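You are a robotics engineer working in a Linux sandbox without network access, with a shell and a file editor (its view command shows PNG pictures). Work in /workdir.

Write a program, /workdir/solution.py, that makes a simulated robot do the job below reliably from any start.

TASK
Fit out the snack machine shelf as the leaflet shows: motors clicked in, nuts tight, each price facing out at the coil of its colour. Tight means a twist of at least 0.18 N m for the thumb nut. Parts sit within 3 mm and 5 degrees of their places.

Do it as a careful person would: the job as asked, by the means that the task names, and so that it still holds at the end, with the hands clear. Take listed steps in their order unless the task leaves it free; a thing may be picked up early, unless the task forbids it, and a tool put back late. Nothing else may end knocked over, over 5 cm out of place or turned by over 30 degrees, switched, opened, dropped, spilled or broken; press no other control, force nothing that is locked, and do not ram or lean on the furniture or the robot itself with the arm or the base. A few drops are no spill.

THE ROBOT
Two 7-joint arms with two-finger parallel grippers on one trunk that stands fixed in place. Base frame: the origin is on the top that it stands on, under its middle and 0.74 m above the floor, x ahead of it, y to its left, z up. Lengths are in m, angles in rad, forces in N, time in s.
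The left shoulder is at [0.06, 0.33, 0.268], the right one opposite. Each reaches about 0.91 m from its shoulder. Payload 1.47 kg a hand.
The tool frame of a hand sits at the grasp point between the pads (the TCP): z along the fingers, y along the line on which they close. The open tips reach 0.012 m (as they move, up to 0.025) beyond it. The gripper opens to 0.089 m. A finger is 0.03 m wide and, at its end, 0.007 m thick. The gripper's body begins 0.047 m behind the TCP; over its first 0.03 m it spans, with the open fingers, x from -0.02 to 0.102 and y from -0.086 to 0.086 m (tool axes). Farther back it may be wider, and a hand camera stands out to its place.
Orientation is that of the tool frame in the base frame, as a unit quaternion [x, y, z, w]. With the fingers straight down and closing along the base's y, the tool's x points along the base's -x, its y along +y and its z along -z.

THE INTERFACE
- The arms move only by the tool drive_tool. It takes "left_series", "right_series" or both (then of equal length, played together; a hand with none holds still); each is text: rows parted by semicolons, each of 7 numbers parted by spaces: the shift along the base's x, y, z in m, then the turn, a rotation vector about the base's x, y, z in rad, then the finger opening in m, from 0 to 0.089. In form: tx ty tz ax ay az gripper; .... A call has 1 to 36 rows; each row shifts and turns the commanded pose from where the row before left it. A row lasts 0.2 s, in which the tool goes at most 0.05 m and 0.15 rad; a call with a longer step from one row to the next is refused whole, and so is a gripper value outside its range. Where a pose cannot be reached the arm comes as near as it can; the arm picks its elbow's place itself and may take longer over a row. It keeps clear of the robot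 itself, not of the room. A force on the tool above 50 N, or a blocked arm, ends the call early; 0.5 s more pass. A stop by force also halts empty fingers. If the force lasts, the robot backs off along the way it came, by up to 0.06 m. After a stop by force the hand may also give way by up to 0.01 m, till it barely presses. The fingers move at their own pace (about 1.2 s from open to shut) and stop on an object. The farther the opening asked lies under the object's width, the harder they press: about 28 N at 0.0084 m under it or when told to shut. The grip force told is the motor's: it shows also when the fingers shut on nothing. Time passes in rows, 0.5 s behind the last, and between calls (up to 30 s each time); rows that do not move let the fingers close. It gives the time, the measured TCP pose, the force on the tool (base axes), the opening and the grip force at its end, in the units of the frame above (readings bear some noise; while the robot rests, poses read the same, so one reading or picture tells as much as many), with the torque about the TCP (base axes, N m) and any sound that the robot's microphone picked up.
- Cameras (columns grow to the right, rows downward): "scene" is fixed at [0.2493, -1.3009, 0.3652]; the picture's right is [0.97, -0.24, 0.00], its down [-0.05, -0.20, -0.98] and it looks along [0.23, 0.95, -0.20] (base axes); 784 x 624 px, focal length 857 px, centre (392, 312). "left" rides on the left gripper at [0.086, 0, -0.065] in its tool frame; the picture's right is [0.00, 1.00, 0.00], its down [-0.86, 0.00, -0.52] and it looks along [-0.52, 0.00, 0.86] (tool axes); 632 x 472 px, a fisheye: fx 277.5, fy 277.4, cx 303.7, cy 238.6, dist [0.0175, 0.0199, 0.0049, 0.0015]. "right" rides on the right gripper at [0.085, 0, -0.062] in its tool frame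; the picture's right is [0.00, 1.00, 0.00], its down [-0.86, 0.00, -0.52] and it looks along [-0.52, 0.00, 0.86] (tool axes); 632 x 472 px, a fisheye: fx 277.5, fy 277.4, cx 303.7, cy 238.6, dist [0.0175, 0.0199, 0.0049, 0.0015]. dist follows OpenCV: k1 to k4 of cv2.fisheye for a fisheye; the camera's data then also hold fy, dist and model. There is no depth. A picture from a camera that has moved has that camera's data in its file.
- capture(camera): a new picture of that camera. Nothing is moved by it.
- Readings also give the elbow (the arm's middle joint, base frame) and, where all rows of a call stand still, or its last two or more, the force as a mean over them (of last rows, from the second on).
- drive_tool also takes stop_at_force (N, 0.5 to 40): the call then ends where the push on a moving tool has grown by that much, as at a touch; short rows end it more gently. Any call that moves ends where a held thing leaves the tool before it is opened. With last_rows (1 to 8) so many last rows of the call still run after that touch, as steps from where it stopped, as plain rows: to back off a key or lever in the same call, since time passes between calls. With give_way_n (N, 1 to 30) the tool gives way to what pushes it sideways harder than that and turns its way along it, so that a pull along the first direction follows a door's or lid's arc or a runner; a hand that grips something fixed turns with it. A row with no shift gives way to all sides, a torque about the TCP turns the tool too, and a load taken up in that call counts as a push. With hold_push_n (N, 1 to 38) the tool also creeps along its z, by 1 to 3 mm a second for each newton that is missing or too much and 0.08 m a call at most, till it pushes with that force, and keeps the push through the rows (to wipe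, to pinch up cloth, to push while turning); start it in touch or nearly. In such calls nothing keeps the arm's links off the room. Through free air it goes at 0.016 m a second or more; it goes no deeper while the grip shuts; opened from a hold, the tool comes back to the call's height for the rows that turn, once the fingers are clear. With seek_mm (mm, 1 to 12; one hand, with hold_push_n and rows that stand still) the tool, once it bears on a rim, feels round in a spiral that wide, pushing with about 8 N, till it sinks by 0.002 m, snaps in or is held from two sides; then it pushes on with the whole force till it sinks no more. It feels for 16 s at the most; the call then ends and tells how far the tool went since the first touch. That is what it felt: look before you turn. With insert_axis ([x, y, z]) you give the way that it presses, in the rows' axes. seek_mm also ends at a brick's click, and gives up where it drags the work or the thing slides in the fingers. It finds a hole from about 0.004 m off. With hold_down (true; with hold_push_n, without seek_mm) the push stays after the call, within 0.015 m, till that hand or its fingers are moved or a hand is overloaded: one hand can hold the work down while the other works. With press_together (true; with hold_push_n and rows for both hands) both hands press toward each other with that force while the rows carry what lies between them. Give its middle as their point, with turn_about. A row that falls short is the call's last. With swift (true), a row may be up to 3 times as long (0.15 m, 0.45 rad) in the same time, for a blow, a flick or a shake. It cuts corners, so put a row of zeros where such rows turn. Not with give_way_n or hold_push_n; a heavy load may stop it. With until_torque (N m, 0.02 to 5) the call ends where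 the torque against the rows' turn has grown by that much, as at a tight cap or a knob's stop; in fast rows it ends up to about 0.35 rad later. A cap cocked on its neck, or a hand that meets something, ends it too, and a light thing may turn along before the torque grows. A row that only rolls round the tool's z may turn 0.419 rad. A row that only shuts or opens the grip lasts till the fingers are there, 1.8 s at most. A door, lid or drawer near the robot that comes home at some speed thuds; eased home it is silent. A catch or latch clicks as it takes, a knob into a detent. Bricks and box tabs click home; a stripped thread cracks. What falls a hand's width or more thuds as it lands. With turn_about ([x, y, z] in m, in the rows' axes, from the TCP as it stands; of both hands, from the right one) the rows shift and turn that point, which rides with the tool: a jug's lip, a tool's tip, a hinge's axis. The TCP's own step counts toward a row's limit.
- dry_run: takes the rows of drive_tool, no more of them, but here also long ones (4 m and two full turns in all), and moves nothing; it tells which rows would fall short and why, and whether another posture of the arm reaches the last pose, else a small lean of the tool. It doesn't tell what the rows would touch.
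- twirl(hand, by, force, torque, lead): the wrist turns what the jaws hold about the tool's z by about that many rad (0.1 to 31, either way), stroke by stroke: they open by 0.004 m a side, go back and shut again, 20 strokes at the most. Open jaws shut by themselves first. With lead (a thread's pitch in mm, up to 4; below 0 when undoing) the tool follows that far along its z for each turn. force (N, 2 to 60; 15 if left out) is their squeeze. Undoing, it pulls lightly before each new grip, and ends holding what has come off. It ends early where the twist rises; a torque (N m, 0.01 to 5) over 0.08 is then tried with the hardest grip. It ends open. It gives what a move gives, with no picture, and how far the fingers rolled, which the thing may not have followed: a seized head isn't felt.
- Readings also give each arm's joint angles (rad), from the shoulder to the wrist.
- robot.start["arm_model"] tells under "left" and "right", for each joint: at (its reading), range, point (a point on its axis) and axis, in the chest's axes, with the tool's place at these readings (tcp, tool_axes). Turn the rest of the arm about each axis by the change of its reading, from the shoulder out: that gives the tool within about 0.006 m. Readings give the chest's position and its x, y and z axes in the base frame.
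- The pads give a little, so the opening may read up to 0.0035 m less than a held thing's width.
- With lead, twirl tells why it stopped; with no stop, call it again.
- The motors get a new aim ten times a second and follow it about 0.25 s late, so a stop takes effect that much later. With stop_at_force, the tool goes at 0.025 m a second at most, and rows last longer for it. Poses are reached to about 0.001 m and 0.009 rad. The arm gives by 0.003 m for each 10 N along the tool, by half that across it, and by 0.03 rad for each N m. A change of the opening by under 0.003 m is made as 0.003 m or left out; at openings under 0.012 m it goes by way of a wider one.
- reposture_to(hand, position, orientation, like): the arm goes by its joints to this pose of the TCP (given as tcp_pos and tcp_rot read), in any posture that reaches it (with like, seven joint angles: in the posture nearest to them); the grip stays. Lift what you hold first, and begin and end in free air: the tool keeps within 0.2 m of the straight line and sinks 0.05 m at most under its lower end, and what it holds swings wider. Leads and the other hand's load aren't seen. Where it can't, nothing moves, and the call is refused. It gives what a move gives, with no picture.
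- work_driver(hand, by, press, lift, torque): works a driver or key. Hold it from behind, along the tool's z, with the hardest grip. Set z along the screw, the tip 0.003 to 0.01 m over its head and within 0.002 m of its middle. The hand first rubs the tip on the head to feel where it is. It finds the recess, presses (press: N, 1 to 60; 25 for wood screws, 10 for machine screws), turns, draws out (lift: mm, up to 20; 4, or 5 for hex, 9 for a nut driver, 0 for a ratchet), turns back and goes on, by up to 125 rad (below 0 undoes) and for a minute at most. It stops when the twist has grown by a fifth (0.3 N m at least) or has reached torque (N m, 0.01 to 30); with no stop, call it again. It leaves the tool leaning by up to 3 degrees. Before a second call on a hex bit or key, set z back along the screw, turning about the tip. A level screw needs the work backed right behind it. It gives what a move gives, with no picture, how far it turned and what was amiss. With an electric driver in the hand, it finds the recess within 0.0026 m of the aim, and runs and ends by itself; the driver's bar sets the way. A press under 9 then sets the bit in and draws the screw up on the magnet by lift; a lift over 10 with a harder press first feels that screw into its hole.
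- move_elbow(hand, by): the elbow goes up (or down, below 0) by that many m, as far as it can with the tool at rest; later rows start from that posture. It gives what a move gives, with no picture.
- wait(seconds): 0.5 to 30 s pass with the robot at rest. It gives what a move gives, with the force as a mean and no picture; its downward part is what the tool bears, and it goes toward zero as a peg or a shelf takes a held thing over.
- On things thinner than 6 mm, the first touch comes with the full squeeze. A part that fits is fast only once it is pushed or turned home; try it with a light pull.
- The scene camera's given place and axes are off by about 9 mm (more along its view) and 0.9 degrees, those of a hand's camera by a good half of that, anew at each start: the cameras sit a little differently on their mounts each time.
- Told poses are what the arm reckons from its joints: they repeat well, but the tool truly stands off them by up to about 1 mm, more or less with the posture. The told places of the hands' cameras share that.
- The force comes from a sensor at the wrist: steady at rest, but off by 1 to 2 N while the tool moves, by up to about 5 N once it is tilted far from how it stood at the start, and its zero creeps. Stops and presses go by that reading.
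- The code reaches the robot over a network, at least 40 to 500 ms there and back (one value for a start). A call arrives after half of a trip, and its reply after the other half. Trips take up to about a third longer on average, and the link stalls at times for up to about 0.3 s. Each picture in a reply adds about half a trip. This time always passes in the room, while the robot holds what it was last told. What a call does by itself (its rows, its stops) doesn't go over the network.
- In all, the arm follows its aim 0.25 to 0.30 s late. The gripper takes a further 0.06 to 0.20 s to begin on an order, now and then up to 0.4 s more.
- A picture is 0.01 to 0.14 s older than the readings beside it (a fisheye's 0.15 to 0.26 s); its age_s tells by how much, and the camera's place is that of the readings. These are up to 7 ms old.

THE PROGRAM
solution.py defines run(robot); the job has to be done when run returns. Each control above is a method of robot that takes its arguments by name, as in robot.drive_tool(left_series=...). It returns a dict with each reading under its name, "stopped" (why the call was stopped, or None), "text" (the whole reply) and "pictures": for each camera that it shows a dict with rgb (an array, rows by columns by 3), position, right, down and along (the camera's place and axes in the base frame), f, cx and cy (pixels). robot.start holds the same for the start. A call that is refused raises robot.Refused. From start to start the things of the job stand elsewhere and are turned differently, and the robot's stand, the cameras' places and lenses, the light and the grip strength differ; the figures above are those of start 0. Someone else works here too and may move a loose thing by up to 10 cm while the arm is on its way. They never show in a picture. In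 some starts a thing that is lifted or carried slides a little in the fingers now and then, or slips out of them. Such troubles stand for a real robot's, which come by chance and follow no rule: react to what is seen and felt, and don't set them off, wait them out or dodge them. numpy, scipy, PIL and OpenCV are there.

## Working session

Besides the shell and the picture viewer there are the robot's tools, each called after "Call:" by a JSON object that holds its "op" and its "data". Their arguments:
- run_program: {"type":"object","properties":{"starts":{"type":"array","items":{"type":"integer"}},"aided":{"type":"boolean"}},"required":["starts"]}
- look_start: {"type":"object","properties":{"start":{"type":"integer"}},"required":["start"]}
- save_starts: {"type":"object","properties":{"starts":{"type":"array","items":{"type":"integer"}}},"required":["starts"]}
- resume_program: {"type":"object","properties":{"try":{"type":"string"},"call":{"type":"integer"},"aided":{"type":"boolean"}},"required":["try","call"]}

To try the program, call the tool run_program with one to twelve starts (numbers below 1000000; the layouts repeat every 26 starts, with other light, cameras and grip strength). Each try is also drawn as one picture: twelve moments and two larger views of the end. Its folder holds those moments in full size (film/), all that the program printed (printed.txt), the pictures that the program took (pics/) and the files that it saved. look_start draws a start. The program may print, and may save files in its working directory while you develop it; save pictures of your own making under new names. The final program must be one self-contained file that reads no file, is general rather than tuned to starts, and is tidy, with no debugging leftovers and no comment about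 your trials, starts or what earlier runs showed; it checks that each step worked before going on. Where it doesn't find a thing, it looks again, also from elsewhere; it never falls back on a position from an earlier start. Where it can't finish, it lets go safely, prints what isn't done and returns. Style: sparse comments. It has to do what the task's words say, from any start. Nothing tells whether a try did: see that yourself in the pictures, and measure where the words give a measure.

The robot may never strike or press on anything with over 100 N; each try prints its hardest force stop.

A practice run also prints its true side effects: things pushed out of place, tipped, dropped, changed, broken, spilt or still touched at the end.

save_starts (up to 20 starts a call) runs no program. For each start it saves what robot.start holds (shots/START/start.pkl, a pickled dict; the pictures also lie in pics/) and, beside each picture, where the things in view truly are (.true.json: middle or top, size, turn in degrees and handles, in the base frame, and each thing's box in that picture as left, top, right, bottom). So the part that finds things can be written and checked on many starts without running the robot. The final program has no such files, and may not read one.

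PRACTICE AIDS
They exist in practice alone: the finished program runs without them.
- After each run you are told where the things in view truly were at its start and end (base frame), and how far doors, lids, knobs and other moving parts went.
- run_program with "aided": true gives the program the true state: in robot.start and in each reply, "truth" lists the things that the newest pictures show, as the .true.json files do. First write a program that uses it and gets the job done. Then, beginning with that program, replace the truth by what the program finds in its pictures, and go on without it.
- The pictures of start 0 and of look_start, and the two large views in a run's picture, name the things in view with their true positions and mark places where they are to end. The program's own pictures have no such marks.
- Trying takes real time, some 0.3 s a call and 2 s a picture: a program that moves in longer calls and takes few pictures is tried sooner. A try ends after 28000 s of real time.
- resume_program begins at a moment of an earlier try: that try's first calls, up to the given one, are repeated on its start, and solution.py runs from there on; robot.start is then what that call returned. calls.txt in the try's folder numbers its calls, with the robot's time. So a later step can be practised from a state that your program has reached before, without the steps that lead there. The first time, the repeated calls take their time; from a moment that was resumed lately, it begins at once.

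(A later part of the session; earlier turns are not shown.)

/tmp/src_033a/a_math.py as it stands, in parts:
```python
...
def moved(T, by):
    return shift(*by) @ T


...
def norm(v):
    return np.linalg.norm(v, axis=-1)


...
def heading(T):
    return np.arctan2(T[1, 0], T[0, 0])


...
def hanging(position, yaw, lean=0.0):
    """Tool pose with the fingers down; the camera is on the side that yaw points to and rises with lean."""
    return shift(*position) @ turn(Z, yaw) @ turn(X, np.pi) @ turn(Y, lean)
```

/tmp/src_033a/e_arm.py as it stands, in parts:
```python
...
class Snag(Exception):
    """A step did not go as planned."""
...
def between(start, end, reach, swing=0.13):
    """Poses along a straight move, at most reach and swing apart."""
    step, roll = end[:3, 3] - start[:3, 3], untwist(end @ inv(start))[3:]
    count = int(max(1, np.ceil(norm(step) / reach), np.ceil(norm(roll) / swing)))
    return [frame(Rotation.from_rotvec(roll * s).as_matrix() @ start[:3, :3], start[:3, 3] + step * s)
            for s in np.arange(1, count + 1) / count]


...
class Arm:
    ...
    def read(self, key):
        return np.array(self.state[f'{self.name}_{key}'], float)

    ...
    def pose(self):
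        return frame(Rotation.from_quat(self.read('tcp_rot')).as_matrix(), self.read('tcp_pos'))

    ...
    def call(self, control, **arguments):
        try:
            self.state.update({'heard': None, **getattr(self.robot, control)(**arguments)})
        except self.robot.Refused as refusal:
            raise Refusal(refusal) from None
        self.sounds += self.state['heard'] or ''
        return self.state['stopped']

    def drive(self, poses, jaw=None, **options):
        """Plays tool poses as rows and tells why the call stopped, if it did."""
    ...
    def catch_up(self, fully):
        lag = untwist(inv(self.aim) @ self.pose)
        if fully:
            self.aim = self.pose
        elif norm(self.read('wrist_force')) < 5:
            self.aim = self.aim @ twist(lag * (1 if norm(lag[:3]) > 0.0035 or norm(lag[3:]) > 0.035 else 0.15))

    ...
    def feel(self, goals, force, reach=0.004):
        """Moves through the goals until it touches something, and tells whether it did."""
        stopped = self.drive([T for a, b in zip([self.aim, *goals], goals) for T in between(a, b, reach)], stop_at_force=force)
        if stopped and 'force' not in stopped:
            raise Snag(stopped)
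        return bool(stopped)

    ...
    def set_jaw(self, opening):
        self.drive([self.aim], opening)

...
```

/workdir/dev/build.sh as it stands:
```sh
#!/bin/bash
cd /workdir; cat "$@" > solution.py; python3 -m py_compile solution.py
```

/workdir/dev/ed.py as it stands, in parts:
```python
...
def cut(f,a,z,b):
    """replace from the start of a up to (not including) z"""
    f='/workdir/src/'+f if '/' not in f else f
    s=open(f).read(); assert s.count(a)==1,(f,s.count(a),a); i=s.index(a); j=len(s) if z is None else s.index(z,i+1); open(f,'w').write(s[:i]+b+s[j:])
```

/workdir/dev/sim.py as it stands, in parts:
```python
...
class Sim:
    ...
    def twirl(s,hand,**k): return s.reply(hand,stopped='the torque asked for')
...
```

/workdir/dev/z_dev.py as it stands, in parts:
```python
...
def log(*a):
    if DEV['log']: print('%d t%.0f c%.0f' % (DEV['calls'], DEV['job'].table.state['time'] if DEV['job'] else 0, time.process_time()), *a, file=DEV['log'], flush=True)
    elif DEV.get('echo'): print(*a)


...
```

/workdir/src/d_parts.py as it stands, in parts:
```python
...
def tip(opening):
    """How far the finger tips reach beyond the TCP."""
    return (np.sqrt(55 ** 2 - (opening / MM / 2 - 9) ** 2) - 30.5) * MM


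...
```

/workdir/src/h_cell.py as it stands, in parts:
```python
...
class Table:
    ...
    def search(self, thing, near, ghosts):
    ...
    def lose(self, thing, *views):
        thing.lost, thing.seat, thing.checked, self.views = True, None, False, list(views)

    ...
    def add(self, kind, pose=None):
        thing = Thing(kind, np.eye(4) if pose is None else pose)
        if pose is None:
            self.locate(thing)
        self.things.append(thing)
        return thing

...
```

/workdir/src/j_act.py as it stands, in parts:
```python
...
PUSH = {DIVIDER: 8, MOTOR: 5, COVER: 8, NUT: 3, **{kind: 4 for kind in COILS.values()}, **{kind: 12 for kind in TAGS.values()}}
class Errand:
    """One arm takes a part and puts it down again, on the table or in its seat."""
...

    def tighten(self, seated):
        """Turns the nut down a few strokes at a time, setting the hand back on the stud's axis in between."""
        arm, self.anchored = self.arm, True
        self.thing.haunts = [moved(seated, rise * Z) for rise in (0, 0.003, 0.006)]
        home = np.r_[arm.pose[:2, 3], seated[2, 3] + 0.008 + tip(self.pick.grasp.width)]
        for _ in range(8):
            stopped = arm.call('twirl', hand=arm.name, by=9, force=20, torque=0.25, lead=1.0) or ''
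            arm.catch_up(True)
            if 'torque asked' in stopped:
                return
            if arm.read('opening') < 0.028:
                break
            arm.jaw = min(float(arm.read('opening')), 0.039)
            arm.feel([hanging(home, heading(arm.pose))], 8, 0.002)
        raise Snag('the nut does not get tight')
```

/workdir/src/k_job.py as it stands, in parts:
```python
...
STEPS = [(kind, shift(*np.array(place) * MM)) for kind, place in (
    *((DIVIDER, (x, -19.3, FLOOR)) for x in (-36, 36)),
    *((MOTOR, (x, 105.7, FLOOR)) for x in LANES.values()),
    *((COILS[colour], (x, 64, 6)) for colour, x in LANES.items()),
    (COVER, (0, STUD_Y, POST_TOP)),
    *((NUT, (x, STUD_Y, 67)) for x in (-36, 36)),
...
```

View /workdir/runs/034_start113/film.png

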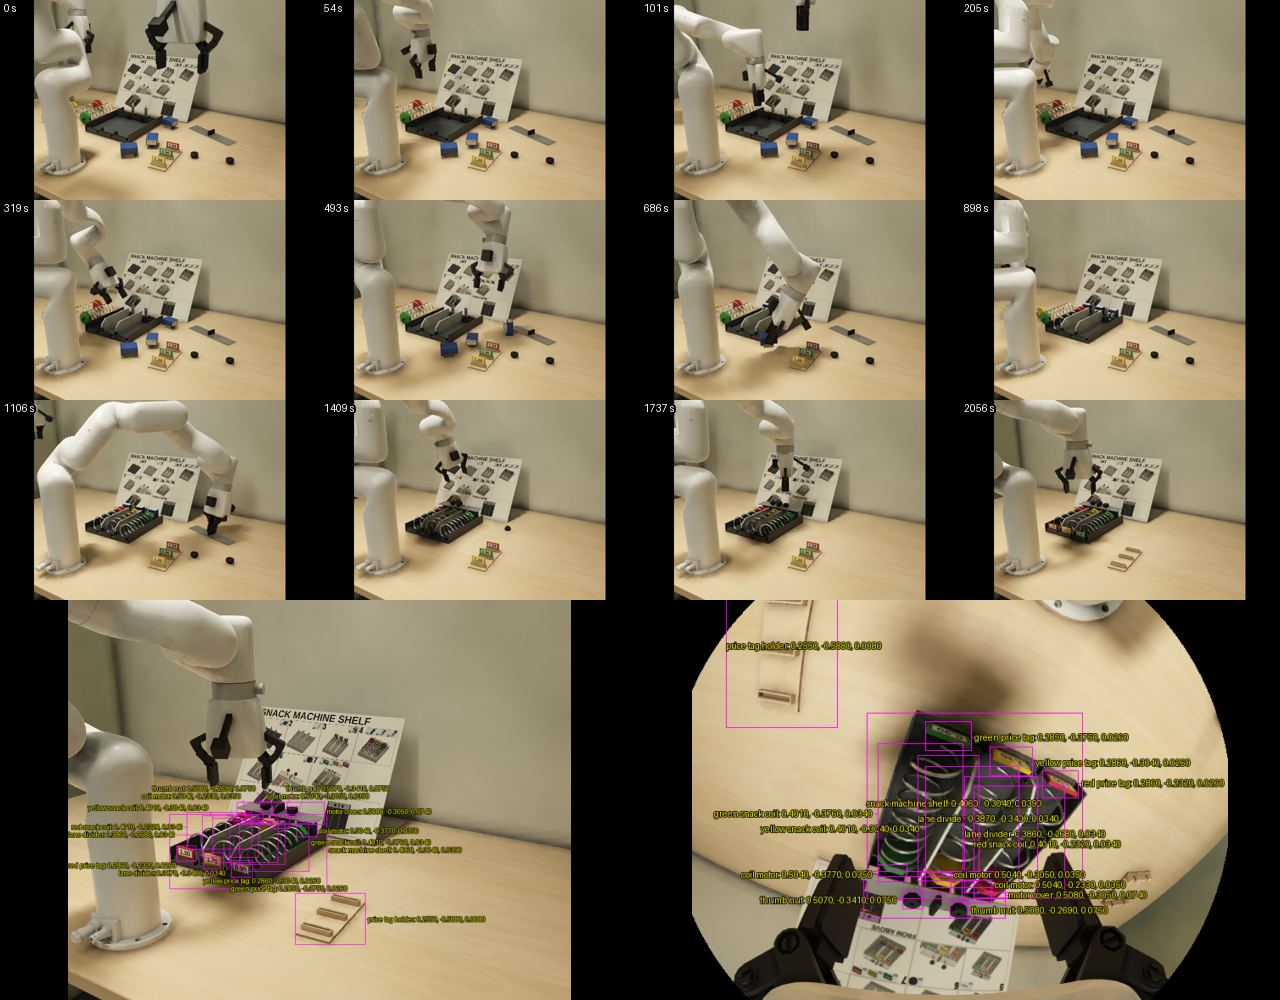

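```bash
cd /workdir && cat > dev/chk.py <<'EOF'
import numpy as np,sys
# shelf x y yaw | div div | red coil, red tag, yellow coil, yellow tag, green coil, green tag | cover | motors | nuts   (mm)
want=[[(-36,-19.3),(36,-19.3)]]*2+[[(x,y)] for x in (-72,0,72) for y in (-5,-120.4)]+[[(0,101.9)]]+[[(x,98.2) for x in (-72,0,72)]]*3+[[(-36,101.9),(36,101.9)]]*2
for l in sys.stdin:
    v=[float(x) for x in l.split()]
    c,yaw=np.array(v[1:3]),np.radians(v[3]); P=np.array(v[4:]).reshape(-1,2)-c
    R=np.array([[np.cos(yaw),-np.sin(yaw)],[np.sin(yaw),np.cos(yaw)]]); L=P@R
    e=[min(np.hypot(*(p-w)) for w in ws) for p,ws in zip(L,want)]
    print(int(v[0]),len(L),'max %.1f'%max(e),np.round(e,1).tolist())
EOF
python3 dev/chk.py <<'EOF'
113 406 -304 -90 386 -268 387 -340 401 -232 286 -232 401 -304 286 -304 401 -376 285 -375 508 -305 504 -377 504 -305 504 -233 507 -341 508 -269
114 368 -294 88 388 -259 386 -331 371 -366 486 -370 373 -295 488 -298 376 -223 490 -226 265 -290 270 -291 267 -363 272 -219 265 -327 268 -255
115 436 -142 -46 447 -182 397 -130 382 -94 300 -173 432 -145 350 -225 482 -198 400 -277 511 -72 557 -126 507 -74 458 -22 535 -98 485 -46
116 313 -108 -45 324 -148 274 -96 258 -61 177 -141 309 -112 228 -193 360 -162 278 -243 386 -36 433 -90 332 12 383 -39 410 -62 360 -11
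117 323 -88 -44 336 -126 285 -76 267 -42 188 -124 319 -92 240 -174 371 -141 292 -224 395 -15 443 -67 392 -17 340 33 368 11 420 -39
118 403 -163 -45 415 -202 364 -151 349 -115 268 -196 399 -166 318 -247 450 -217 369 -298 476 -90 524 -144 473 -93 422 -42 501 -116 450 -65
119 411 -288 -89 393 -324 392 -253 406 -217 290 -218 406 -288 291 -290 408 -360 293 -362 514 -287 512 -358 510 -286 508 -214 514 -322 513 -250
120 430 -138 -43 443 -176 391 -127 374 -93 295 -176 427 -142 348 -225 479 -190 401 -275 500 -63 549 -115 497 -66 444 -17 525 -88 473 -39
121 381 -183 140 366 -145 421 -191 440 -225 514 -137 385 -179 458 -91 330 -133 404 -44 314 -261 318 -258 373 -304 262 -212 343 -284 288 -238
122 332 -92 -45 344 -131 293 -80 277 -46 197 -126 328 -96 248 -177 379 -146 299 -228 405 -20 453 -73 402 -22 351 29 379 6 430 -45
EOF
for s in 114 121; do grep -c twirl runs/034_start$s/calls.txt; done; grep -B2 -A6 twirl runs/034_start121/calls.txt | head -90 | tr '\n' ';'
```

```text
113 14 max 1.3 [0.7, 0.3, 0.0, 0.4, 0.0, 0.4, 0.0, 1.2, 1.0, 1.0, 1.0, 1.0, 1.3, 1.0]
114 14 max 1.2 [0.6, 0.3, 0.5, 0.2, 0.8, 0.4, 0.9, 0.9, 1.2, 0.4, 0.6, 0.5, 0.6, 0.8]
115 14 max 1.9 [0.7, 0.5, 0.5, 1.0, 0.6, 0.9, 0.8, 0.7, 1.9, 0.5, 0.4, 1.4, 1.1, 1.0]
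116 14 max 1.3 [1.2, 0.2, 0.7, 1.2, 0.7, 0.2, 0.6, 1.3, 0.9, 0.6, 0.6, 0.7, 0.8, 0.6]
117 14 max 1.6 [1.0, 1.6, 0.8, 0.7, 0.7, 0.9, 0.7, 1.0, 1.3, 0.4, 0.9, 0.7, 0.7, 0.8]
118 14 max 1.6 [0.2, 0.2, 0.8, 1.6, 0.7, 1.1, 0.6, 1.1, 1.3, 0.8, 0.8, 0.8, 0.6, 0.6]
119 14 max 1.6 [0.7, 1.1, 1.5, 0.6, 0.1, 0.4, 0.7, 1.1, 1.4, 1.6, 0.9, 0.3, 0.5, 0.8]
120 14 max 1.1 [0.7, 0.7, 0.5, 1.0, 0.5, 1.1, 0.8, 0.5, 0.7, 0.7, 0.2, 0.3, 0.8, 0.2]
121 14 max 1.5 [0.2, 0.4, 0.8, 0.5, 0.8, 0.5, 0.9, 0.9, 1.5, 0.3, 0.5, 0.7, 0.2, 0.1]
122 14 max 1.5 [0.2, 0.2, 1.5, 1.1, 0.7, 1.1, 0.6, 1.2, 0.9, 0.8, 0.8, 0.8, 0.6, 0.6]
10
19
386 703.8 s drive_tool;387 706.2 s drive_tool;388 746.0 s twirl;389 747.0 s drive_tool;390 777.6 s twirl;391 778.4 s drive_tool;392 818.4 s twirl;393 819.2 s drive_tool;394 858.3 s twirl;395 859.1 s drive_tool;396 882.7 s twirl;397 883.7 s drive_tool;398 885.7 s drive_tool;399 886.7 s drive_tool;400 887.7 s wait;401 887.8 s capture;402 899.8 s reposture_to;--;437 955.1 s drive_tool;438 957.4 s drive_tool;439 988.0 s twirl;440 989.0 s drive_tool;441 1028.4 s twirl;442 1029.2 s drive_tool;443 1068.3 s twirl;444 1069.1 s drive_tool;445 1130.2 s twirl;446 1131.6 s drive_tool;447 1133.4 s twirl;448 1134.9 s wait;449 1136.3 s drive_tool;450 1138.3 s drive_tool;451 1139.3 s drive_tool;452 1141.1 s reposture_to;453 1142.7 s drive_tool;--;467 1166.7 s drive_tool;468 1168.1 s drive_tool;469 1206.2 s twirl;470 1207.3 s drive_tool;471 1216.6 s twirl;472 1217.8 s drive_tool;473 1227.1 s twirl;474 1228.3 s drive_tool;475 1237.6 s twirl;476 1238.7 s drive_tool;477 1248.0 s twirl;478 1249.2 s drive_tool;479 1258.5 s twirl;480 1259.6 s drive_tool;481 1268.9 s twirl;482 1270.0 s drive_tool;483 1279.3 s twirl;484 1280.4 s drive_tool;485 1282.0 s wait;486 1283.4 s drive_tool;487 1285.4 s drive_tool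;488 1286.4 s drive_tool;489 1289.2 s drive_tool;--;508 1319.9 s drive_tool;509 1321.5 s drive_tool;510 1333.5 s twirl;511 1334.5 s drive_tool;512 1336.8 s drive_tool;513 1338.0 s drive_tool;514 1341.0 s reposture_to;515 1343.3 s reposture_to;516 1344.3 s drive_tool;
```

```bash
cd /workdir && cp solution.py /tmp/final_034.py && cp -r src /tmp/src_034 && for s in 113 114; do echo $s; grep -A1 twirl runs/034_start$s/calls.txt | tr '\n' ';'; echo; done; cat > solution.py <<'EOF'
def run(robot):
    h = min(('left', 'right'), key=lambda h: robot.start[h + '_tcp_pos'][2])
    print(h, robot.start[h + '_tcp_pos'], robot.start[h + '_opening'], robot.start[h + '_joint angles'], robot.start['stopped'])
    for _ in range(2):
        r = robot.twirl(hand=h, by=9, force=20, torque=0.25, lead=1.0)
        print(repr(r['stopped']), r[h + '_tcp_pos'], r[h + '_opening'], r[h + '_joint angles'], r.get('heard'), r['text'].split('chest axes')[-1][40:])
EOF
```

```text
113
595 1189.1 s twirl;596 1190.2 s drive_tool;597 1229.6 s twirl;598 1230.4 s drive_tool;599 1270.7 s twirl;600 1271.5 s drive_tool;601 1311.4 s twirl;602 1312.3 s drive_tool;603 1327.5 s twirl;604 1328.5 s drive_tool;--;733 1607.8 s twirl;734 1608.7 s drive_tool;735 1648.6 s twirl;736 1649.5 s drive_tool;737 1689.1 s twirl;738 1690.0 s drive_tool;739 1723.9 s twirl;740 1725.5 s wait;--;818 1903.4 s twirl;819 1904.4 s drive_tool;
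114
398 764.3 s twirl;399 765.1 s drive_tool;400 804.0 s twirl;401 804.8 s drive_tool;402 844.6 s twirl;403 845.4 s drive_tool;404 886.4 s twirl;405 887.2 s drive_tool;406 903.1 s twirl;407 903.9 s drive_tool;--;432 973.1 s twirl;433 974.2 s drive_tool;434 1014.0 s twirl;435 1014.8 s drive_tool;436 1054.9 s twirl;437 1055.7 s drive_tool;438 1107.5 s twirl;439 1109.1 s wait;--;459 1168.8 s twirl;460 1169.8 s drive_tool;
```

Call:
{"op": "resume_program", "data": {"try": "034_start121", "call": 470}}

```text
start 121: the program ran to its end; ended at 1219 s after 2 calls; force stops 0; side effects: vend nut1 is still touched; vend cover is still touched; picture: runs/035_start121/film.png
truly, at the start (base frame, m): snack machine shelf middle [0.383, -0.186, 0.039], turned 141.0 degrees; lane divider middle [0.07, 0.197, 0.036], turned -65.0 degrees; lane divider middle [0.088, 0.157, 0.036], turned -65.0 degrees; red snack coil middle [0.278, 0.113, 0.028], turned 142.0 degrees; red price tag middle [0.603, -0.34, 0.021], turned -42.0 degrees; yellow snack coil middle [0.129, -0.058, 0.028], turned -44.0 degrees; yellow price tag middle [0.529, -0.421, 0.021], turned -42.0 degrees; green snack coil middle [0.288, -0.04, 0.028], turned -44.0 degrees; green price tag middle [0.566, -0.381, 0.021], turned -42.0 degrees; motor cover middle [0.769, -0.283, 0.011], turned 44.0 degrees; coil motor middle [0.441, -0.438, 0.02], turned -118.0 degrees; coil motor middle [0.481, -0.365, 0.029], turned -46.0 degrees; coil motor middle [0.527, -0.32, 0.02], turned -43.0 degrees; thumb nut middle [0.602, -0.51, 0.008], turned 10.0 degrees; thumb nut middle [0.807, -0.423, 0.008], turned 53.0 degrees; leaflet middle [0.598, 0.005, 0.133], turned -53.0 degrees
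truly, at the end (base frame, m): snack machine shelf middle [0.381, -0.183, 0.039], turned 140.0 degrees; lane divider middle [0.366, -0.145, 0.034], turned 140.0 degrees; lane divider middle [0.421, -0.191, 0.034], turned 140.0 degrees; red snack coil middle [0.441, -0.225, 0.034], turned 140.0 degrees; red price tag middle [0.603, -0.34, 0.021], turned -42.0 degrees; yellow snack coil middle [0.385, -0.179, 0.034], turned 140.0 degrees; yellow price tag middle [0.529, -0.421, 0.021], turned -42.0 degrees; green snack coil middle [0.33, -0.133, 0.034], turned 140.0 degrees; green price tag middle [0.566, -0.381, 0.021], turned -42.0 degrees; motor cover middle [0.314, -0.261, 0.074], turned 140.0 degrees; coil motor middle [0.318, -0.258, 0.035], turned 140.0 degrees; coil motor middle [0.373, -0.304, 0.035], turned 141.0 degrees; coil motor middle [0.263, -0.212, 0.035], turned 140.0 degrees; thumb nut middle [0.343, -0.284, 0.075], turned 69.0 degrees; thumb nut middle [0.288, -0.238, 0.075], turned 54.0 degrees; price tag holder middle [0.566, -0.381, 0.008], turned -42.0 degrees
right [0.2961, -0.2507, 0.1007] 0.0552 [0.384, -0.611, -0.059, 2.981, -0.073, 0.756, -0.152] stopped in row 3 (right hand): the force on the tool changed by as much as was asked; the commanded pose now lies on the row's line, as far along as the tool got
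'the jaws are shut, and hold nothing' [0.2961, -0.2507, 0.1007] 0.0552 [0.384, -0.607, -0.061, 2.979, -0.073, 0.757, -0.157] None 0, 0.0, 1.0]]
fingers rolled: 0.0
strokes: 0
stopped: the jaws are shut, and hold nothing
'the jaws are shut, and hold nothing' [0.2961, -0.2507, 0.1007] 0.0552 [0.384, -0.607, -0.061, 2.979, -0.073, 0.757, -0.157] None 0, 0.0, 1.0]]
fingers rolled: 0.0
strokes: 0
stopped: the jaws are shut, and hold nothing
```

```bash
cd /workdir && cat > solution.py <<'EOF'
import numpy as np
def run(robot):
    h = min(('left', 'right'), key=lambda h: robot.start[h + '_tcp_pos'][2])
    s = robot.start
    print(h, s[h + '_tcp_pos'], s[h + '_tcp_rot'], s[h + '_opening'], s[h + '_joint angles'], s['stopped'])
    print([j['range'] for j in s['arm_model'][h]['joints']] if 'arm_model' in s and 'joints' in s['arm_model'][h] else '')
    r = robot.twirl(hand=h, by=9, force=20, torque=0.25, lead=1.0)
    print(repr(r['stopped']), r[h + '_tcp_pos'], r[h + '_tcp_rot'], r[h + '_opening'], r[h + '_joint angles'], r.get('heard'), r['text'].split('chest axes')[-1][40:])
EOF
```

```text
(no output)
```

Call:
{"op": "resume_program", "data": {"try": "034_start121", "call": 468}}

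```text
start 121: the program ran to its end; ended at 1206 s after 1 calls; force stops 0; side effects: vend nut1 is still touched; vend cover is still touched; picture: runs/036_start121/film.png
truly, at the start (base frame, m): snack machine shelf middle [0.383, -0.186, 0.039], turned 141.0 degrees; lane divider middle [0.07, 0.197, 0.036], turned -65.0 degrees; lane divider middle [0.088, 0.157, 0.036], turned -65.0 degrees; red snack coil middle [0.278, 0.113, 0.028], turned 142.0 degrees; red price tag middle [0.603, -0.34, 0.021], turned -42.0 degrees; yellow snack coil middle [0.129, -0.058, 0.028], turned -44.0 degrees; yellow price tag middle [0.529, -0.421, 0.021], turned -42.0 degrees; green snack coil middle [0.288, -0.04, 0.028], turned -44.0 degrees; green price tag middle [0.566, -0.381, 0.021], turned -42.0 degrees; motor cover middle [0.769, -0.283, 0.011], turned 44.0 degrees; coil motor middle [0.441, -0.438, 0.02], turned -118.0 degrees; coil motor middle [0.481, -0.365, 0.029], turned -46.0 degrees; coil motor middle [0.527, -0.32, 0.02], turned -43.0 degrees; thumb nut middle [0.602, -0.51, 0.008], turned 10.0 degrees; thumb nut middle [0.807, -0.423, 0.008], turned 53.0 degrees; leaflet middle [0.598, 0.005, 0.133], turned -53.0 degrees
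truly, at the end (base frame, m): snack machine shelf middle [0.381, -0.183, 0.039], turned 140.0 degrees; lane divider middle [0.366, -0.145, 0.034], turned 140.0 degrees; lane divider middle [0.421, -0.191, 0.034], turned 140.0 degrees; red snack coil middle [0.441, -0.225, 0.034], turned 140.0 degrees; red price tag middle [0.603, -0.34, 0.021], turned -42.0 degrees; yellow snack coil middle [0.385, -0.179, 0.034], turned 140.0 degrees; yellow price tag middle [0.529, -0.421, 0.021], turned -42.0 degrees; green snack coil middle [0.33, -0.133, 0.034], turned 140.0 degrees; green price tag middle [0.566, -0.381, 0.021], turned -42.0 degrees; motor cover middle [0.314, -0.261, 0.074], turned 140.0 degrees; coil motor middle [0.318, -0.258, 0.035], turned 140.0 degrees; coil motor middle [0.373, -0.304, 0.035], turned 141.0 degrees; coil motor middle [0.263, -0.212, 0.035], turned 140.0 degrees; thumb nut middle [0.343, -0.284, 0.075], turned 69.0 degrees; thumb nut middle [0.288, -0.238, 0.075], turned 52.0 degrees; price tag holder middle [0.566, -0.381, 0.008], turned -42.0 degrees
right [0.2908, -0.2445, 0.0964] [0.966, -0.26, 0.0, -0.004] 0.026 [0.332, -0.597, 0.024, 2.986, 0.028, 0.749, 0.857] None

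'the grip shut on nothing' [0.2959, -0.2507, 0.1007] [0.965, 0.261, 0.009, 0.008] 0.0552 [0.361, -0.613, -0.031, 2.983, -0.052, 0.754, -0.154] None 0, 0.0, 1.0]]
fingers rolled: 1.833
strokes: 2
stopped: the grip shut on nothing
```

Call:
{"op": "resume_program", "data": {"try": "034_start121", "call": 444}}

```text
start 121: the program ran to its end; ended at 1130 s after 1 calls; force stops 0; side effects: none; picture: runs/037_start121/film.png
truly, at the start (base frame, m): snack machine shelf middle [0.383, -0.186, 0.039], turned 141.0 degrees; lane divider middle [0.07, 0.197, 0.036], turned -65.0 degrees; lane divider middle [0.088, 0.157, 0.036], turned -65.0 degrees; red snack coil middle [0.278, 0.113, 0.028], turned 142.0 degrees; red price tag middle [0.603, -0.34, 0.021], turned -42.0 degrees; yellow snack coil middle [0.129, -0.058, 0.028], turned -44.0 degrees; yellow price tag middle [0.529, -0.421, 0.021], turned -42.0 degrees; green snack coil middle [0.288, -0.04, 0.028], turned -44.0 degrees; green price tag middle [0.566, -0.381, 0.021], turned -42.0 degrees; motor cover middle [0.769, -0.283, 0.011], turned 44.0 degrees; coil motor middle [0.441, -0.438, 0.02], turned -118.0 degrees; coil motor middle [0.481, -0.365, 0.029], turned -46.0 degrees; coil motor middle [0.527, -0.32, 0.02], turned -43.0 degrees; thumb nut middle [0.602, -0.51, 0.008], turned 10.0 degrees; thumb nut middle [0.807, -0.423, 0.008], turned 53.0 degrees; leaflet middle [0.598, 0.005, 0.133], turned -53.0 degrees
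truly, at the end (base frame, m): snack machine shelf middle [0.383, -0.187, 0.039], turned 142.0 degrees; lane divider middle [0.367, -0.149, 0.034], turned 142.0 degrees; lane divider middle [0.424, -0.194, 0.034], turned 142.0 degrees; red snack coil middle [0.444, -0.227, 0.034], turned 142.0 degrees; red price tag middle [0.603, -0.34, 0.021], turned -42.0 degrees; yellow snack coil middle [0.387, -0.183, 0.034], turned 141.0 degrees; yellow price tag middle [0.529, -0.421, 0.021], turned -42.0 degrees; green snack coil middle [0.331, -0.138, 0.034], turned 141.0 degrees; green price tag middle [0.566, -0.381, 0.021], turned -42.0 degrees; motor cover middle [0.319, -0.267, 0.075], turned 142.0 degrees; coil motor middle [0.322, -0.264, 0.035], turned 142.0 degrees; coil motor middle [0.378, -0.309, 0.035], turned 142.0 degrees; coil motor middle [0.266, -0.219, 0.035], turned 142.0 degrees; thumb nut middle [0.348, -0.289, 0.075], turned 71.0 degrees; thumb nut middle [0.292, -0.244, 0.075], turned 156.0 degrees; price tag holder middle [0.566, -0.381, 0.008], turned -42.0 degrees
right [0.2917, -0.2431, 0.0991] [-0.53, 0.848, 0.002, 0.0] 0.0361 [-0.126, -0.674, 0.574, 2.955, 0.478, 0.84, 2.033] None

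None [0.2922, -0.2444, 0.1055] [-0.696, 0.718, 0.0, 0.0] 0.0851 [-0.089, -0.686, 0.522, 2.95, 0.431, 0.857, 1.639] None 0, 0.0, 1.0]]
fingers rolled: 9.006
strokes: 4
```

Call:
{"op": "resume_program", "data": {"try": "034_start114", "call": 437}}

```text
start 114: the program ran to its end; ended at 1096 s after 1 calls; force stops 0; side effects: vend cover is still touched; picture: runs/038_start114/film.png
truly, at the start (base frame, m): snack machine shelf middle [0.369, -0.293, 0.039], turned 87.0 degrees; lane divider middle [0.448, 0.2, 0.036], turned -117.0 degrees; lane divider middle [0.428, 0.16, 0.036], turned -117.0 degrees; red snack coil middle [0.376, -0.046, 0.028], turned -88.0 degrees; red price tag middle [0.407, -0.558, 0.021], turned -83.0 degrees; yellow snack coil middle [0.352, 0.047, 0.028], turned -84.0 degrees; yellow price tag middle [0.298, -0.572, 0.021], turned -83.0 degrees; green snack coil middle [0.369, -0.13, 0.028], turned -90.0 degrees; green price tag middle [0.352, -0.565, 0.021], turned -83.0 degrees; motor cover middle [0.484, -0.535, 0.011], turned -86.0 degrees; coil motor middle [0.152, -0.399, 0.02], turned -153.0 degrees; coil motor middle [0.236, -0.463, 0.02], turned 109.0 degrees; coil motor middle [0.407, -0.474, 0.02], turned -98.0 degrees; thumb nut middle [0.131, -0.533, 0.008], turned 66.0 degrees; thumb nut middle [0.391, -0.657, 0.008], turned 113.0 degrees; leaflet middle [0.667, -0.321, 0.133], turned -88.0 degrees
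truly, at the end (base frame, m): snack machine shelf middle [0.368, -0.293, 0.039], turned 87.0 degrees; lane divider middle [0.389, -0.258, 0.034], turned 88.0 degrees; lane divider middle [0.386, -0.33, 0.034], turned 87.0 degrees; red snack coil middle [0.371, -0.365, 0.034], turned 87.0 degrees; red price tag middle [0.407, -0.558, 0.021], turned -83.0 degrees; yellow snack coil middle [0.373, -0.293, 0.034], turned 88.0 degrees; yellow price tag middle [0.298, -0.572, 0.021], turned -83.0 degrees; green snack coil middle [0.377, -0.222, 0.034], turned 88.0 degrees; green price tag middle [0.352, -0.565, 0.021], turned -83.0 degrees; motor cover middle [0.265, -0.287, 0.075], turned -93.0 degrees; coil motor middle [0.27, -0.288, 0.035], turned 87.0 degrees; coil motor middle [0.266, -0.36, 0.035], turned 87.0 degrees; coil motor middle [0.273, -0.216, 0.035], turned 87.0 degrees; thumb nut middle [0.265, -0.324, 0.075], turned 145.0 degrees; thumb nut middle [0.268, -0.252, 0.075], turned -106.0 degrees; price tag holder middle [0.352, -0.565, 0.008], turned -83.0 degrees
right [0.2676, -0.2523, 0.0998] [0.985, -0.175, 0.002, 0.002] 0.038 [0.176, -0.759, 0.241, 3.049, 0.215, 0.85, 0.564] None

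None [0.2677, -0.2516, 0.0995] [0.999, 0.034, -0.001, 0.004] 0.038 [0.26, -0.744, 0.138, 3.047, 0.117, 0.84, 0.215] None 0, 0.0, 1.0]]
fingers rolled: 9.006
strokes: 5
```

```bash
cd /workdir && cp /tmp/final_034.py solution.py && cat dev/nuts.sh; for r in runs/0[23]*; do [ -f $r/log.txt ] && grep -H "\. twirl" $r/log.txt; done | awk '{op=0; for(i=1;i<=NF;i++) if($i=="op") op=$(i+1); if(op>42||op<30) print}' | cut -c1-220
```

```text
#!/bin/bash
for r in "$@"; do echo == $r; awk '/ATTEMPT 9 /{p=1} /ATTEMPT 11 /{p=0} p' $r/log.txt | grep -E "PLAN|refit|lower short|gauge_load|gauge_shelf|seek_mm|twirl|inspect" | awk '
/PLAN/{printf "\n%s %s%s:",$1,$9,$10} /refit/{printf " pickERR%s%s%s",$(NF-5),$(NF-4),$(NF-3)} /gauge_load/{s=$0; sub(/.*gauge_load/,"",s); sub(/\] .*ERR/,"] E",s); sub(/yaw.*/,"",s); gsub(/ +/," ",s); printf " load%s",s} /lower short/{s=$0; sub(/.*short/,"",s); printf " SHORT%s",s} /seek_mm/{printf " seek"} /twirl/{printf " tw(z%s%s)",$10,($0~/torque asked/)?"T":""}  END{print ""}'; done
runs/020_start4/log.txt:389 t1027 c189   . twirl r 1r  [464.2, -82.0, 104.1] F [-1.3, -0.1, 0.0] op 84.8   fingers rolled: 9.006|strokes: 5
runs/020_start7/log.txt:412 t1093 c132   . twirl r 1r  [424.8, -50.4, 99.6] F [1.2, -1.1, -1.7] op 56.1   fingers rolled: 9.006|strokes: 5
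runs/021_start36/log.txt:367 t853 c107   . twirl r 1r  [265.0, -324.7, 99.5] F [-0.7, -3.3, -1.3] op 58.9   fingers rolled: 9.006|strokes: 5
runs/021_start36/log.txt:411 t1023 c111   . twirl r 1r  [267.9, -251.3, 106.4] F [0.3, 0.1, 0.4] op 88.0   fingers rolled: 9.006|strokes: 5
runs/025_start52/log.txt:486 t1267 c149   . twirl r 1r  [506.7, -117.8, 104.1] F [0.4, 0.1, -0.4] op 86.0  the twist at the wrist rose to the torque asked for fingers rolled: 1.466|strokes: 3|stopped: the twist at the wr
runs/025_start54/log.txt:438 t852 c156   . twirl r 1r  [494.3, -189.1, 102.8] F [-0.3, -0.2, 0.4] op 0.0  the grip shut on nothing fingers rolled: 3.84|strokes: 2|stopped: the grip shut on nothing
runs/025_start63/log.txt:437 t1083 c129   . twirl r 1r  [534.8, -97.4, 107.4] F [0.2, 0.3, -0.2] op 87.2   fingers rolled: 9.006|strokes: 5
runs/025_start69/log.txt:508 t1219 c173   . twirl r 1r  [291.1, -244.2, 106.8] F [-1.2, -0.1, -0.1] op 86.4   fingers rolled: 9.006|strokes: 4
runs/025_start69/log.txt:512 t1303 c173   . twirl r 1r  [291.9, -243.2, 105.0] F [-1.2, -0.6, -0.1] op 84.8   fingers rolled: 9.006|strokes: 4
runs/026_start71/log.txt:412 t1075 c124   . twirl r 1r  [499.0, -115.5, 110.5] F [-0.1, -0.3, 0.4] op 0.0  the grip shut on nothing fingers rolled: 2.443|strokes: 2|stopped: the grip shut on nothing
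runs/026_start75/log.txt:476 t1147 c134   . twirl r 1r  [489.0, -50.8, 103.8] F [0.0, 0.5, -0.2] op 85.2   fingers rolled: 9.006|strokes: 4
runs/026_start77/log.txt:388 t932 c107   . twirl r 1r  [496.4, -106.6, 105.3] F [-0.4, -0.6, -0.3] op 88.1   fingers rolled: 9.006|strokes: 5
runs/032_start106/log.txt:399 t1020 c105   . twirl r 1r  [482.9, -258.4, 107.3] F [-0.6, 0.5, -0.1] op 88.2   fingers rolled: 9.006|strokes: 5
runs/032_start128/log.txt:471 t1158 c131   . twirl r 1r  [440.4, -326.4, 110.5] F [-1.2, 0.6, 1.4] op 0.0  the grip shut on nothing fingers rolled: 2.967|strokes: 2|stopped: the grip shut on nothing
```

```bash
cd /workdir && cmp solution.py /tmp/final_034.py && python3 - <<'EOF'
import glob,re,numpy as np
rows=[]
for f in sorted(glob.glob('runs/0[23]*/log.txt')):
    prev=None;k=0
    for l in open(f):
        m=re.search(r'\. (\w+) ([lr]) .*?\[([-\d.]+), ([-\d.]+), ([-\d.]+)\] F .* op ([\d.]+)',l)
        if 'ATTEMPT' in l: k=0
        if not m: continue
        p=np.array([float(m[i]) for i in (3,4,5)]); op=float(m[6])
        if m[1]=='twirl' and prev is not None:
            k+=1; roll=float(re.search(r'rolled: ([-\d.]+)',l)[1]) if 'rolled' in l else -1
            rows.append((k,prev[2],p[2],op,np.hypot(*(p-prev)[:2]),roll,'torque asked' in l,f[5:-8],l.split()[0]))
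        prev=p
print(len(rows))
for k in range(1,9):
    R=[r for r in rows if r[0]==k]
    if R: print(k,len(R),'z0 %.1f'%np.median([r[1] for r in R]),'z1 %.1f'%np.median([r[2] for r in R]),'wide',sum(r[3]>42 for r in R),'drift>2',sum(r[4]>2 for r in R),'tight',sum(r[6] for r in R), 'op',np.percentile([r[3] for r in R],[10,50,90]))
for r in rows:
    if r[3]>42 or r[4]>2.5: print(r[0],'z0 %.1f z1 %.1f op %.0f drift %.1f roll %.1f'%r[1:6],*r[6:])
EOF
```

```text
311
1 71 z0 102.4 z1 101.1 wide 0 drift>2 0 tight 6 op [37.1 38.3 38.9]
2 64 z0 99.5 z1 98.6 wide 3 drift>2 2 tight 3 op [36.  38.  38.9]
3 61 z0 99.6 z1 99.1 wide 3 drift>2 8 tight 0 op [36.  37.2 38.8]
4 58 z0 99.6 z1 98.8 wide 4 drift>2 4 tight 0 op [36.   37.2  38.83]
5 57 z0 99.7 z1 99.3 wide 1 drift>2 1 tight 57 op [36.3 37.2 38.9]
3 z0 99.4 z1 104.1 op 85 drift 1.7 roll 9.0 False 020_start4 389
4 z0 100.7 z1 99.6 op 56 drift 2.1 roll 9.0 False 020_start7 412
4 z0 99.5 z1 99.5 op 59 drift 1.1 roll 9.0 False 021_start36 367
2 z0 99.7 z1 106.4 op 88 drift 0.2 roll 9.0 False 021_start36 411
5 z0 98.6 z1 104.1 op 86 drift 1.8 roll 1.5 True 025_start52 486
2 z0 99.2 z1 107.4 op 87 drift 0.6 roll 9.0 False 025_start63 437
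2 z0 99.7 z1 106.8 op 86 drift 0.8 roll 9.0 False 025_start69 508
4 z0 101.0 z1 105.0 op 85 drift 1.8 roll 9.0 False 025_start69 512
3 z0 99.2 z1 97.8 op 38 drift 2.8 roll 9.0 False 026_start73 425
4 z0 100.5 z1 103.8 op 85 drift 2.5 roll 9.0 False 026_start75 476
3 z0 99.6 z1 100.1 op 37 drift 2.8 roll 9.0 False 026_start76 444
3 z0 99.8 z1 105.3 op 88 drift 2.3 roll 9.0 False 026_start77 388
4 z0 108.6 z1 103.7 op 38 drift 4.0 roll 9.0 False 026_start77 390
3 z0 99.1 z1 107.3 op 88 drift 4.6 roll 9.0 False 032_start106 399
5 z0 99.7 z1 99.5 op 37 drift 4.5 roll 1.4 True 032_start106 403
2 z0 98.3 z1 97.9 op 38 drift 3.3 roll 9.0 False 032_start128 469
```

```bash
cd /workdir && python3 - <<'EOF'
exec(open('/workdir/dev/ed.py').read())
cut('j_act.py','    def tighten(self, seated):',None,'''    def tighten(self, seated):
        """Turns the nut down a few strokes at a time, held by its top so that the fingers pass the cover's handle."""
        arm, self.anchored = self.arm, True
        self.thing.haunts = [moved(seated, rise * Z) for rise in (0, 0.003, 0.006)]
        home = np.r_[arm.pose[:2, 3], seated[2, 3] + 0.011 + tip(self.pick.grasp.width)]
        if self.put is self.pick:
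            arm.set_jaw(0.036)
        for _ in range(8):
            if arm.jaw:
                arm.feel([hanging(home, heading(arm.pose))], 8, 0.002)
            stopped = arm.call('twirl', hand=arm.name, by=9, force=20, torque=0.25, lead=1.0) or ''
            arm.catch_up(True)
            arm.jaw = min(float(arm.read('opening')), 0.089)
            if not 0.028 < arm.jaw < 0.042 or norm(arm.pose[:2, 3] - home[:2]) > 0.004:
                break
            if 'torque asked' in stopped:
                return
        self.table.lose(self.table.shelf)
        raise Snag('the nut does not get tight')
''')
EOF
cat > /tmp/force.py <<'EOF'

_t = Errand.tighten; LEFT = [1]
def _tighten(e, seated):
    if LEFT[0]:
        LEFT[0] -= 1; a = e.arm; e.anchored = True
        e.thing.haunts = [moved(seated, rise * Z) for rise in (0, 0.003, 0.006)]
        a.call('twirl', hand=a.name, by=9, force=20, torque=0.25, lead=1.0); a.catch_up(True)
        a.set_jaw(0.0); a.drive(between(a.aim, moved(a.aim, 0.009 * a.aim[:3, 1]), 0.002)); a.catch_up(True)
        log('FORCED PUSH'); e.table.lose(e.table.shelf); raise Snag('forced')
    return _t(e, seated)
Errand.tighten = _tighten
STEPS[:] = STEPS[:11]
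EOF
for r in runs/032_*; do ls $r/*try09.pkl | head -1; done; dev/mk.sh runs/032_start106/ck0348_try09.pkl; cat /tmp/force.py >> solution.py
```

```text
runs/032_start106/ck0348_try09.pkl
runs/032_start109/ck0364_try09.pkl
runs/032_start128/ck0399_try09.pkl
runs/032_start65/ck0421_try09.pkl
runs/032_start72/ck0366_try09.pkl
runs/032_start75/ck0373_try09.pkl
```

Call:
{"op": "resume_program", "data": {"try": "032_start106", "call": 348, "aided": true}}

```text
start 106: the program ran to its end; ended at 1168 s after 86 calls; force stops 0; side effects: none; picture: runs/039_start106/film.png
truly, at the start (base frame, m): snack machine shelf middle [0.388, -0.215, 0.039], turned -96.0 degrees; lane divider middle [0.491, 0.297, 0.036], turned -104.0 degrees; lane divider middle [0.48, 0.254, 0.036], turned -104.0 degrees; red snack coil middle [0.402, 0.06, 0.028], turned -88.0 degrees; red price tag middle [0.385, -0.521, 0.021], turned -113.0 degrees; yellow snack coil middle [0.455, 0.153, 0.028], turned -81.0 degrees; yellow price tag middle [0.283, -0.479, 0.021], turned -113.0 degrees; green snack coil middle [0.329, -0.03, 0.028], turned -94.0 degrees; green price tag middle [0.334, -0.5, 0.021], turned -113.0 degrees; motor cover middle [0.492, -0.574, 0.011], turned 110.0 degrees; coil motor middle [0.181, -0.442, 0.02], turned 167.0 degrees; coil motor middle [0.302, -0.4, 0.029], turned -76.0 degrees; coil motor middle [0.534, -0.401, 0.02], turned -68.0 degrees; thumb nut middle [0.277, -0.653, 0.008], turned -128.0 degrees; thumb nut middle [0.322, -0.597, 0.008], turned 56.0 degrees; leaflet middle [0.654, -0.137, 0.133], turned -94.0 degrees
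truly, at the end (base frame, m): snack machine shelf middle [0.385, -0.216, 0.039], turned -96.0 degrees; lane divider middle [0.363, -0.25, 0.034], turned -96.0 degrees; lane divider middle [0.37, -0.179, 0.034], turned -96.0 degrees; red snack coil middle [0.388, -0.144, 0.034], turned -96.0 degrees; red price tag middle [0.385, -0.521, 0.021], turned -113.0 degrees; yellow snack coil middle [0.38, -0.216, 0.034], turned -96.0 degrees; yellow price tag middle [0.283, -0.479, 0.021], turned -113.0 degrees; green snack coil middle [0.374, -0.286, 0.034], turned -96.0 degrees; green price tag middle [0.334, -0.5, 0.021], turned -113.0 degrees; motor cover middle [0.487, -0.228, 0.074], turned 84.0 degrees; coil motor middle [0.475, -0.298, 0.035], turned -96.0 degrees; coil motor middle [0.491, -0.155, 0.035], turned -96.0 degrees; coil motor middle [0.483, -0.227, 0.035], turned -96.0 degrees; thumb nut middle [0.483, -0.263, 0.075], turned -123.0 degrees; thumb nut middle [0.49, -0.191, 0.075], turned 68.0 degrees; leaflet middle [0.654, -0.137, 0.133], turned -94.0 degrees
thumb nut: forced
All parts are fitted.
```

```bash
cd /workdir && r=$(ls -d runs/*_start106 | tail -1); echo $r; grep -v "snap \(left\|right\)" $r/log.txt | grep -v "  \. \(wait\|repos\|drive\)" | cut -c1-150
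```

```text
runs/039_start106
348 t692 c1 ATTEMPT 9 thumb nut
348 t692 c2 PLAN thumb nut final pick right g70 c0.4 gape44 back85 put right g70 c2.2 gape44 back85 lift28 
353 t700 c2 refit True thumb nut [0.0, -0.0, 0.0] [-0.1  0.1 -0. ] ERR [0.0, -0.0, -0.0] yaw-56 tilt 0/0
361 t718 c2 gauge_load  [-0.1 -0.1 -0.1] [0.0, 0.0, 0.0] ERR [0.0, 1.0, -0.0] yaw-56 tilt 0/0
361 t718 c3 gauge_shelf 0.58 [-0.2, 0.1, 0.0] r[-0.0, 0.0, 0.0] view [-0.   0.   0.2]
364 t723 c3 lower short 0.0 off [-0.2  0.7  0. ]
365 t723 c3   . twirl r 1r  [493.9, -190.8, 100.9] F [-0.6, 0.3, 0.7] op 38.8   fingers rolled: 9.006|strokes: 4
367 t765 c3 FORCED PUSH
367 t765 c3 LOSE shelf
367 t765 c3 SNAG in fit forced
367 t765 c3 ATTEMPT 9 thumb nut
368 t766 c3 LOSE thumb nut
380 t784 c4 gauge_shelf 0.59 [0.7, -1.7, -0.0] r[-0.0, -0.0, -0.1] view [0.  0.  0.1]
380 t784 c4 search thumb nut m318 l78 e0.42 c0.75 x194  ERR [0.0, 1.0, -2.0] yaw-18 tilt 0/0
384 t790 c5 search thumb nut m581 l45 e0.65 c0.73 x293 TILTED ERR [-0.0, -0.0, -1.0] yaw-15 tilt 1/0
384 t790 c6 stands rack ERR [-0.0, 1.0, -0.0] yaw-0 tilt 0/0 holder ERR [0.0, -0.0, -1.0] yaw0 tilt 0/0
384 t790 c6 PLAN thumb nut final pick right g43 c0.1 gape44 back85 put right g43 c0.1 gape44 back85 lift0 
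388 t797 c6 refit True thumb nut [0.0, 0.0, -0.0] [ 0.1 -0.1 -0. ] ERR [-0.0, -0.0, -1.0] yaw-15 tilt 1/0
395 t810 c6   . twirl r 1r  [490.9, -191.2, 101.3] F [-0.7, 0.6, 0.5] op 37.6   fingers rolled: 9.006|strokes: 4
397 t850 c6   . twirl r 1r  [490.3, -190.7, 102.0] F [-0.7, 0.6, 0.2] op 37.2   fingers rolled: 9.006|strokes: 4
399 t890 c6   . twirl r 1r  [490.0, -190.8, 100.2] F [-0.7, 1.0, 0.3] op 37.2   fingers rolled: 9.006|strokes: 5
401 t931 c6   . twirl r 1r  [490.7, -191.2, 102.8] F [-0.8, 0.9, 0.2] op 36.5  the twist at the wrist rose to the torque asked for fingers rolled: 1.4
404 t951 c6 ATTEMPT 10 thumb nut
404 t951 c7 PLAN thumb nut final pick right g70 c0.4 gape44 back85 put right g70 c2.2 gape44 back85 lift28 
409 t959 c7 refit True thumb nut [0.0, -0.0, 0.0] [ 0.   0.1 -0. ] ERR [-0.0, -1.0, -0.0] yaw128 tilt 0/0
417 t977 c7 gauge_load  [-0.2  0.  -0.1] [0.0, 0.0, 0.0] ERR [-0.0, 1.0, -1.0] yaw129 tilt 0/0
417 t977 c7 gauge_shelf 0.64 [-0.8, -0.4, 0.0] r[-0.0, -0.0, 0.0] view [ 0. -0.  0.]
420 t983 c7 lower short 0.0 off [ 0.2 -0.2  0. ]
421 t983 c8   . twirl r 1r  [482.7, -262.9, 101.5] F [-1.0, 0.8, 0.4] op 38.4   fingers rolled: 9.006|strokes: 4
423 t1022 c8   . twirl r 1r  [482.6, -263.2, 100.6] F [-1.0, 0.9, 0.1] op 38.4   fingers rolled: 9.006|strokes: 4
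425 t1063 c8   . twirl r 1r  [483.1, -263.6, 101.9] F [-0.9, -1.4, 1.0] op 38.0   fingers rolled: 9.006|strokes: 5
427 t1104 c8   . twirl r 1r  [483.6, -263.5, 100.5] F [-1.2, -1.5, -0.6] op 38.0   fingers rolled: 9.006|strokes: 5
429 t1145 c8   . twirl r 1r  [482.3, -262.3, 102.3] F [-0.4, 0.3, -0.1] op 38.4  the twist at the wrist rose to the torque asked for fingers rolled: 1
434 t1168 c8 gauge_shelf 0.62 [0.2, -0.3, -0.0] r[-0.0, 0.0, -0.1] view [ 0. -0. -0.]
434 t1168 c8 inspect thumb nut m204 l-1 e0.57 c0.82 x101  ERR [-0.0, -0.0, -0.0] yaw27 tilt 0/0 off [ 0.2  0.3 -0.1] [0.0, -0.0, 0.0]
434 t1168 c8 END done 11 MB 149
```

```bash
cd /workdir && dev/build.sh src/[a-y]_*.py && sed -n 1,22p solution.py && echo ... && grep -n "#" solution.py | cut -c1-170 && echo ... && grep -n '"""' solution.py | grep -i -E "start |trial|run |earlier|test|debug" ; grep -n -E "open\(|pickle|truth|print\(|import " solution.py; python3 - <<'EOF'
import ast,re,collections
src=open('/workdir/solution.py').read(); t=ast.parse(src)
words=collections.Counter(re.findall(r'[A-Za-z_]\w*',src))
names=set()
for n in ast.walk(t):
    if isinstance(n,(ast.FunctionDef,ast.ClassDef)): names.add(n.name)
    if isinstance(n,ast.Name) and isinstance(n.ctx,ast.Store): names.add(n.id)
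    if isinstance(n,ast.Attribute) and isinstance(n.ctx,ast.Store): names.add(n.attr)
    if isinstance(n,ast.alias): names.add(n.asname or n.name)
print('used once:',[n for n in names if words[n]==1]); print('longest line',max(map(len,src.splitlines())))
EOF
```

```text
"""Fit out the snack machine shelf: dividers, motors, coils, cover, thumb nuts, price tags."""
import functools
import itertools

import cv2
import numpy as np
from scipy.sparse.csgraph import dijkstra
from scipy.spatial import ConvexHull, cKDTree
from scipy.spatial.transform import Rotation

MM = 0.001
X, Y, Z = np.eye(3)


# ---------------------------------------------------------------- frames

def frame(rotation=np.eye(3), origin=(0, 0, 0)):
    T = np.eye(4)
    T[:3, :3] = rotation
    T[:3, 3] = origin
    return T

...
15:# ---------------------------------------------------------------- frames
78:# ---------------------------------------------------------------- shapes
178:# ---------------------------------------------------------------- arm kinematics
241:# ---------------------------------------------------------------- the parts (mm)
486:# ---------------------------------------------------------------- arms
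498:BERTH = 0.175, 0.21  # the least and the safe distance of a wrist from the other arm's column and upper arm
499:STRIDES = np.array([0.7, 0.6, 0.7, 0.7, 1.0, 1.0, 1.8])  # over longer ones the robot may pick a way of its own
853:# ---------------------------------------------------------------- cameras
986:# ---------------------------------------------------------------- fitting shapes to edges
1113:# ---------------------------------------------------------------- finding things
1116:# Per colour, against the table's: warmth, its rise with shade, its spread, greenness, its spread, range of lightness.
1136:    odds[:, GREY] = np.maximum(odds[:, GREY], odds[:, STEEL] - 0.5)  # grey looks colder where it faces the lamps
1421:# ---------------------------------------------------------------- keeping track of the table
1823:# ---------------------------------------------------------------- choosing how to move a part
2058:# ---------------------------------------------------------------- handling a part
2275:# ---------------------------------------------------------------- the job
...
692:        """Postures along a short clear way, the first above the start and the last above the goal.
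2:import functools
3:import itertools
5:import cv2
6:import numpy as np
7:from scipy.sparse.csgraph import dijkstra
8:from scipy.spatial import ConvexHull, cKDTree
9:from scipy.spatial.transform import Rotation
1689:            print(f'No side view: {snag}')
2361:                print(f'Looking round: {snag}')
2377:                print(f'{kind.name}: {snag}')
2388:                print(f'Standing clear: {snag}')
2397:        print(f'Stopped: {snag}')
2401:    print('Not done: ' + ', '.join(left) if left else 'All parts are fitted.')
used once: []
longest line 147
```

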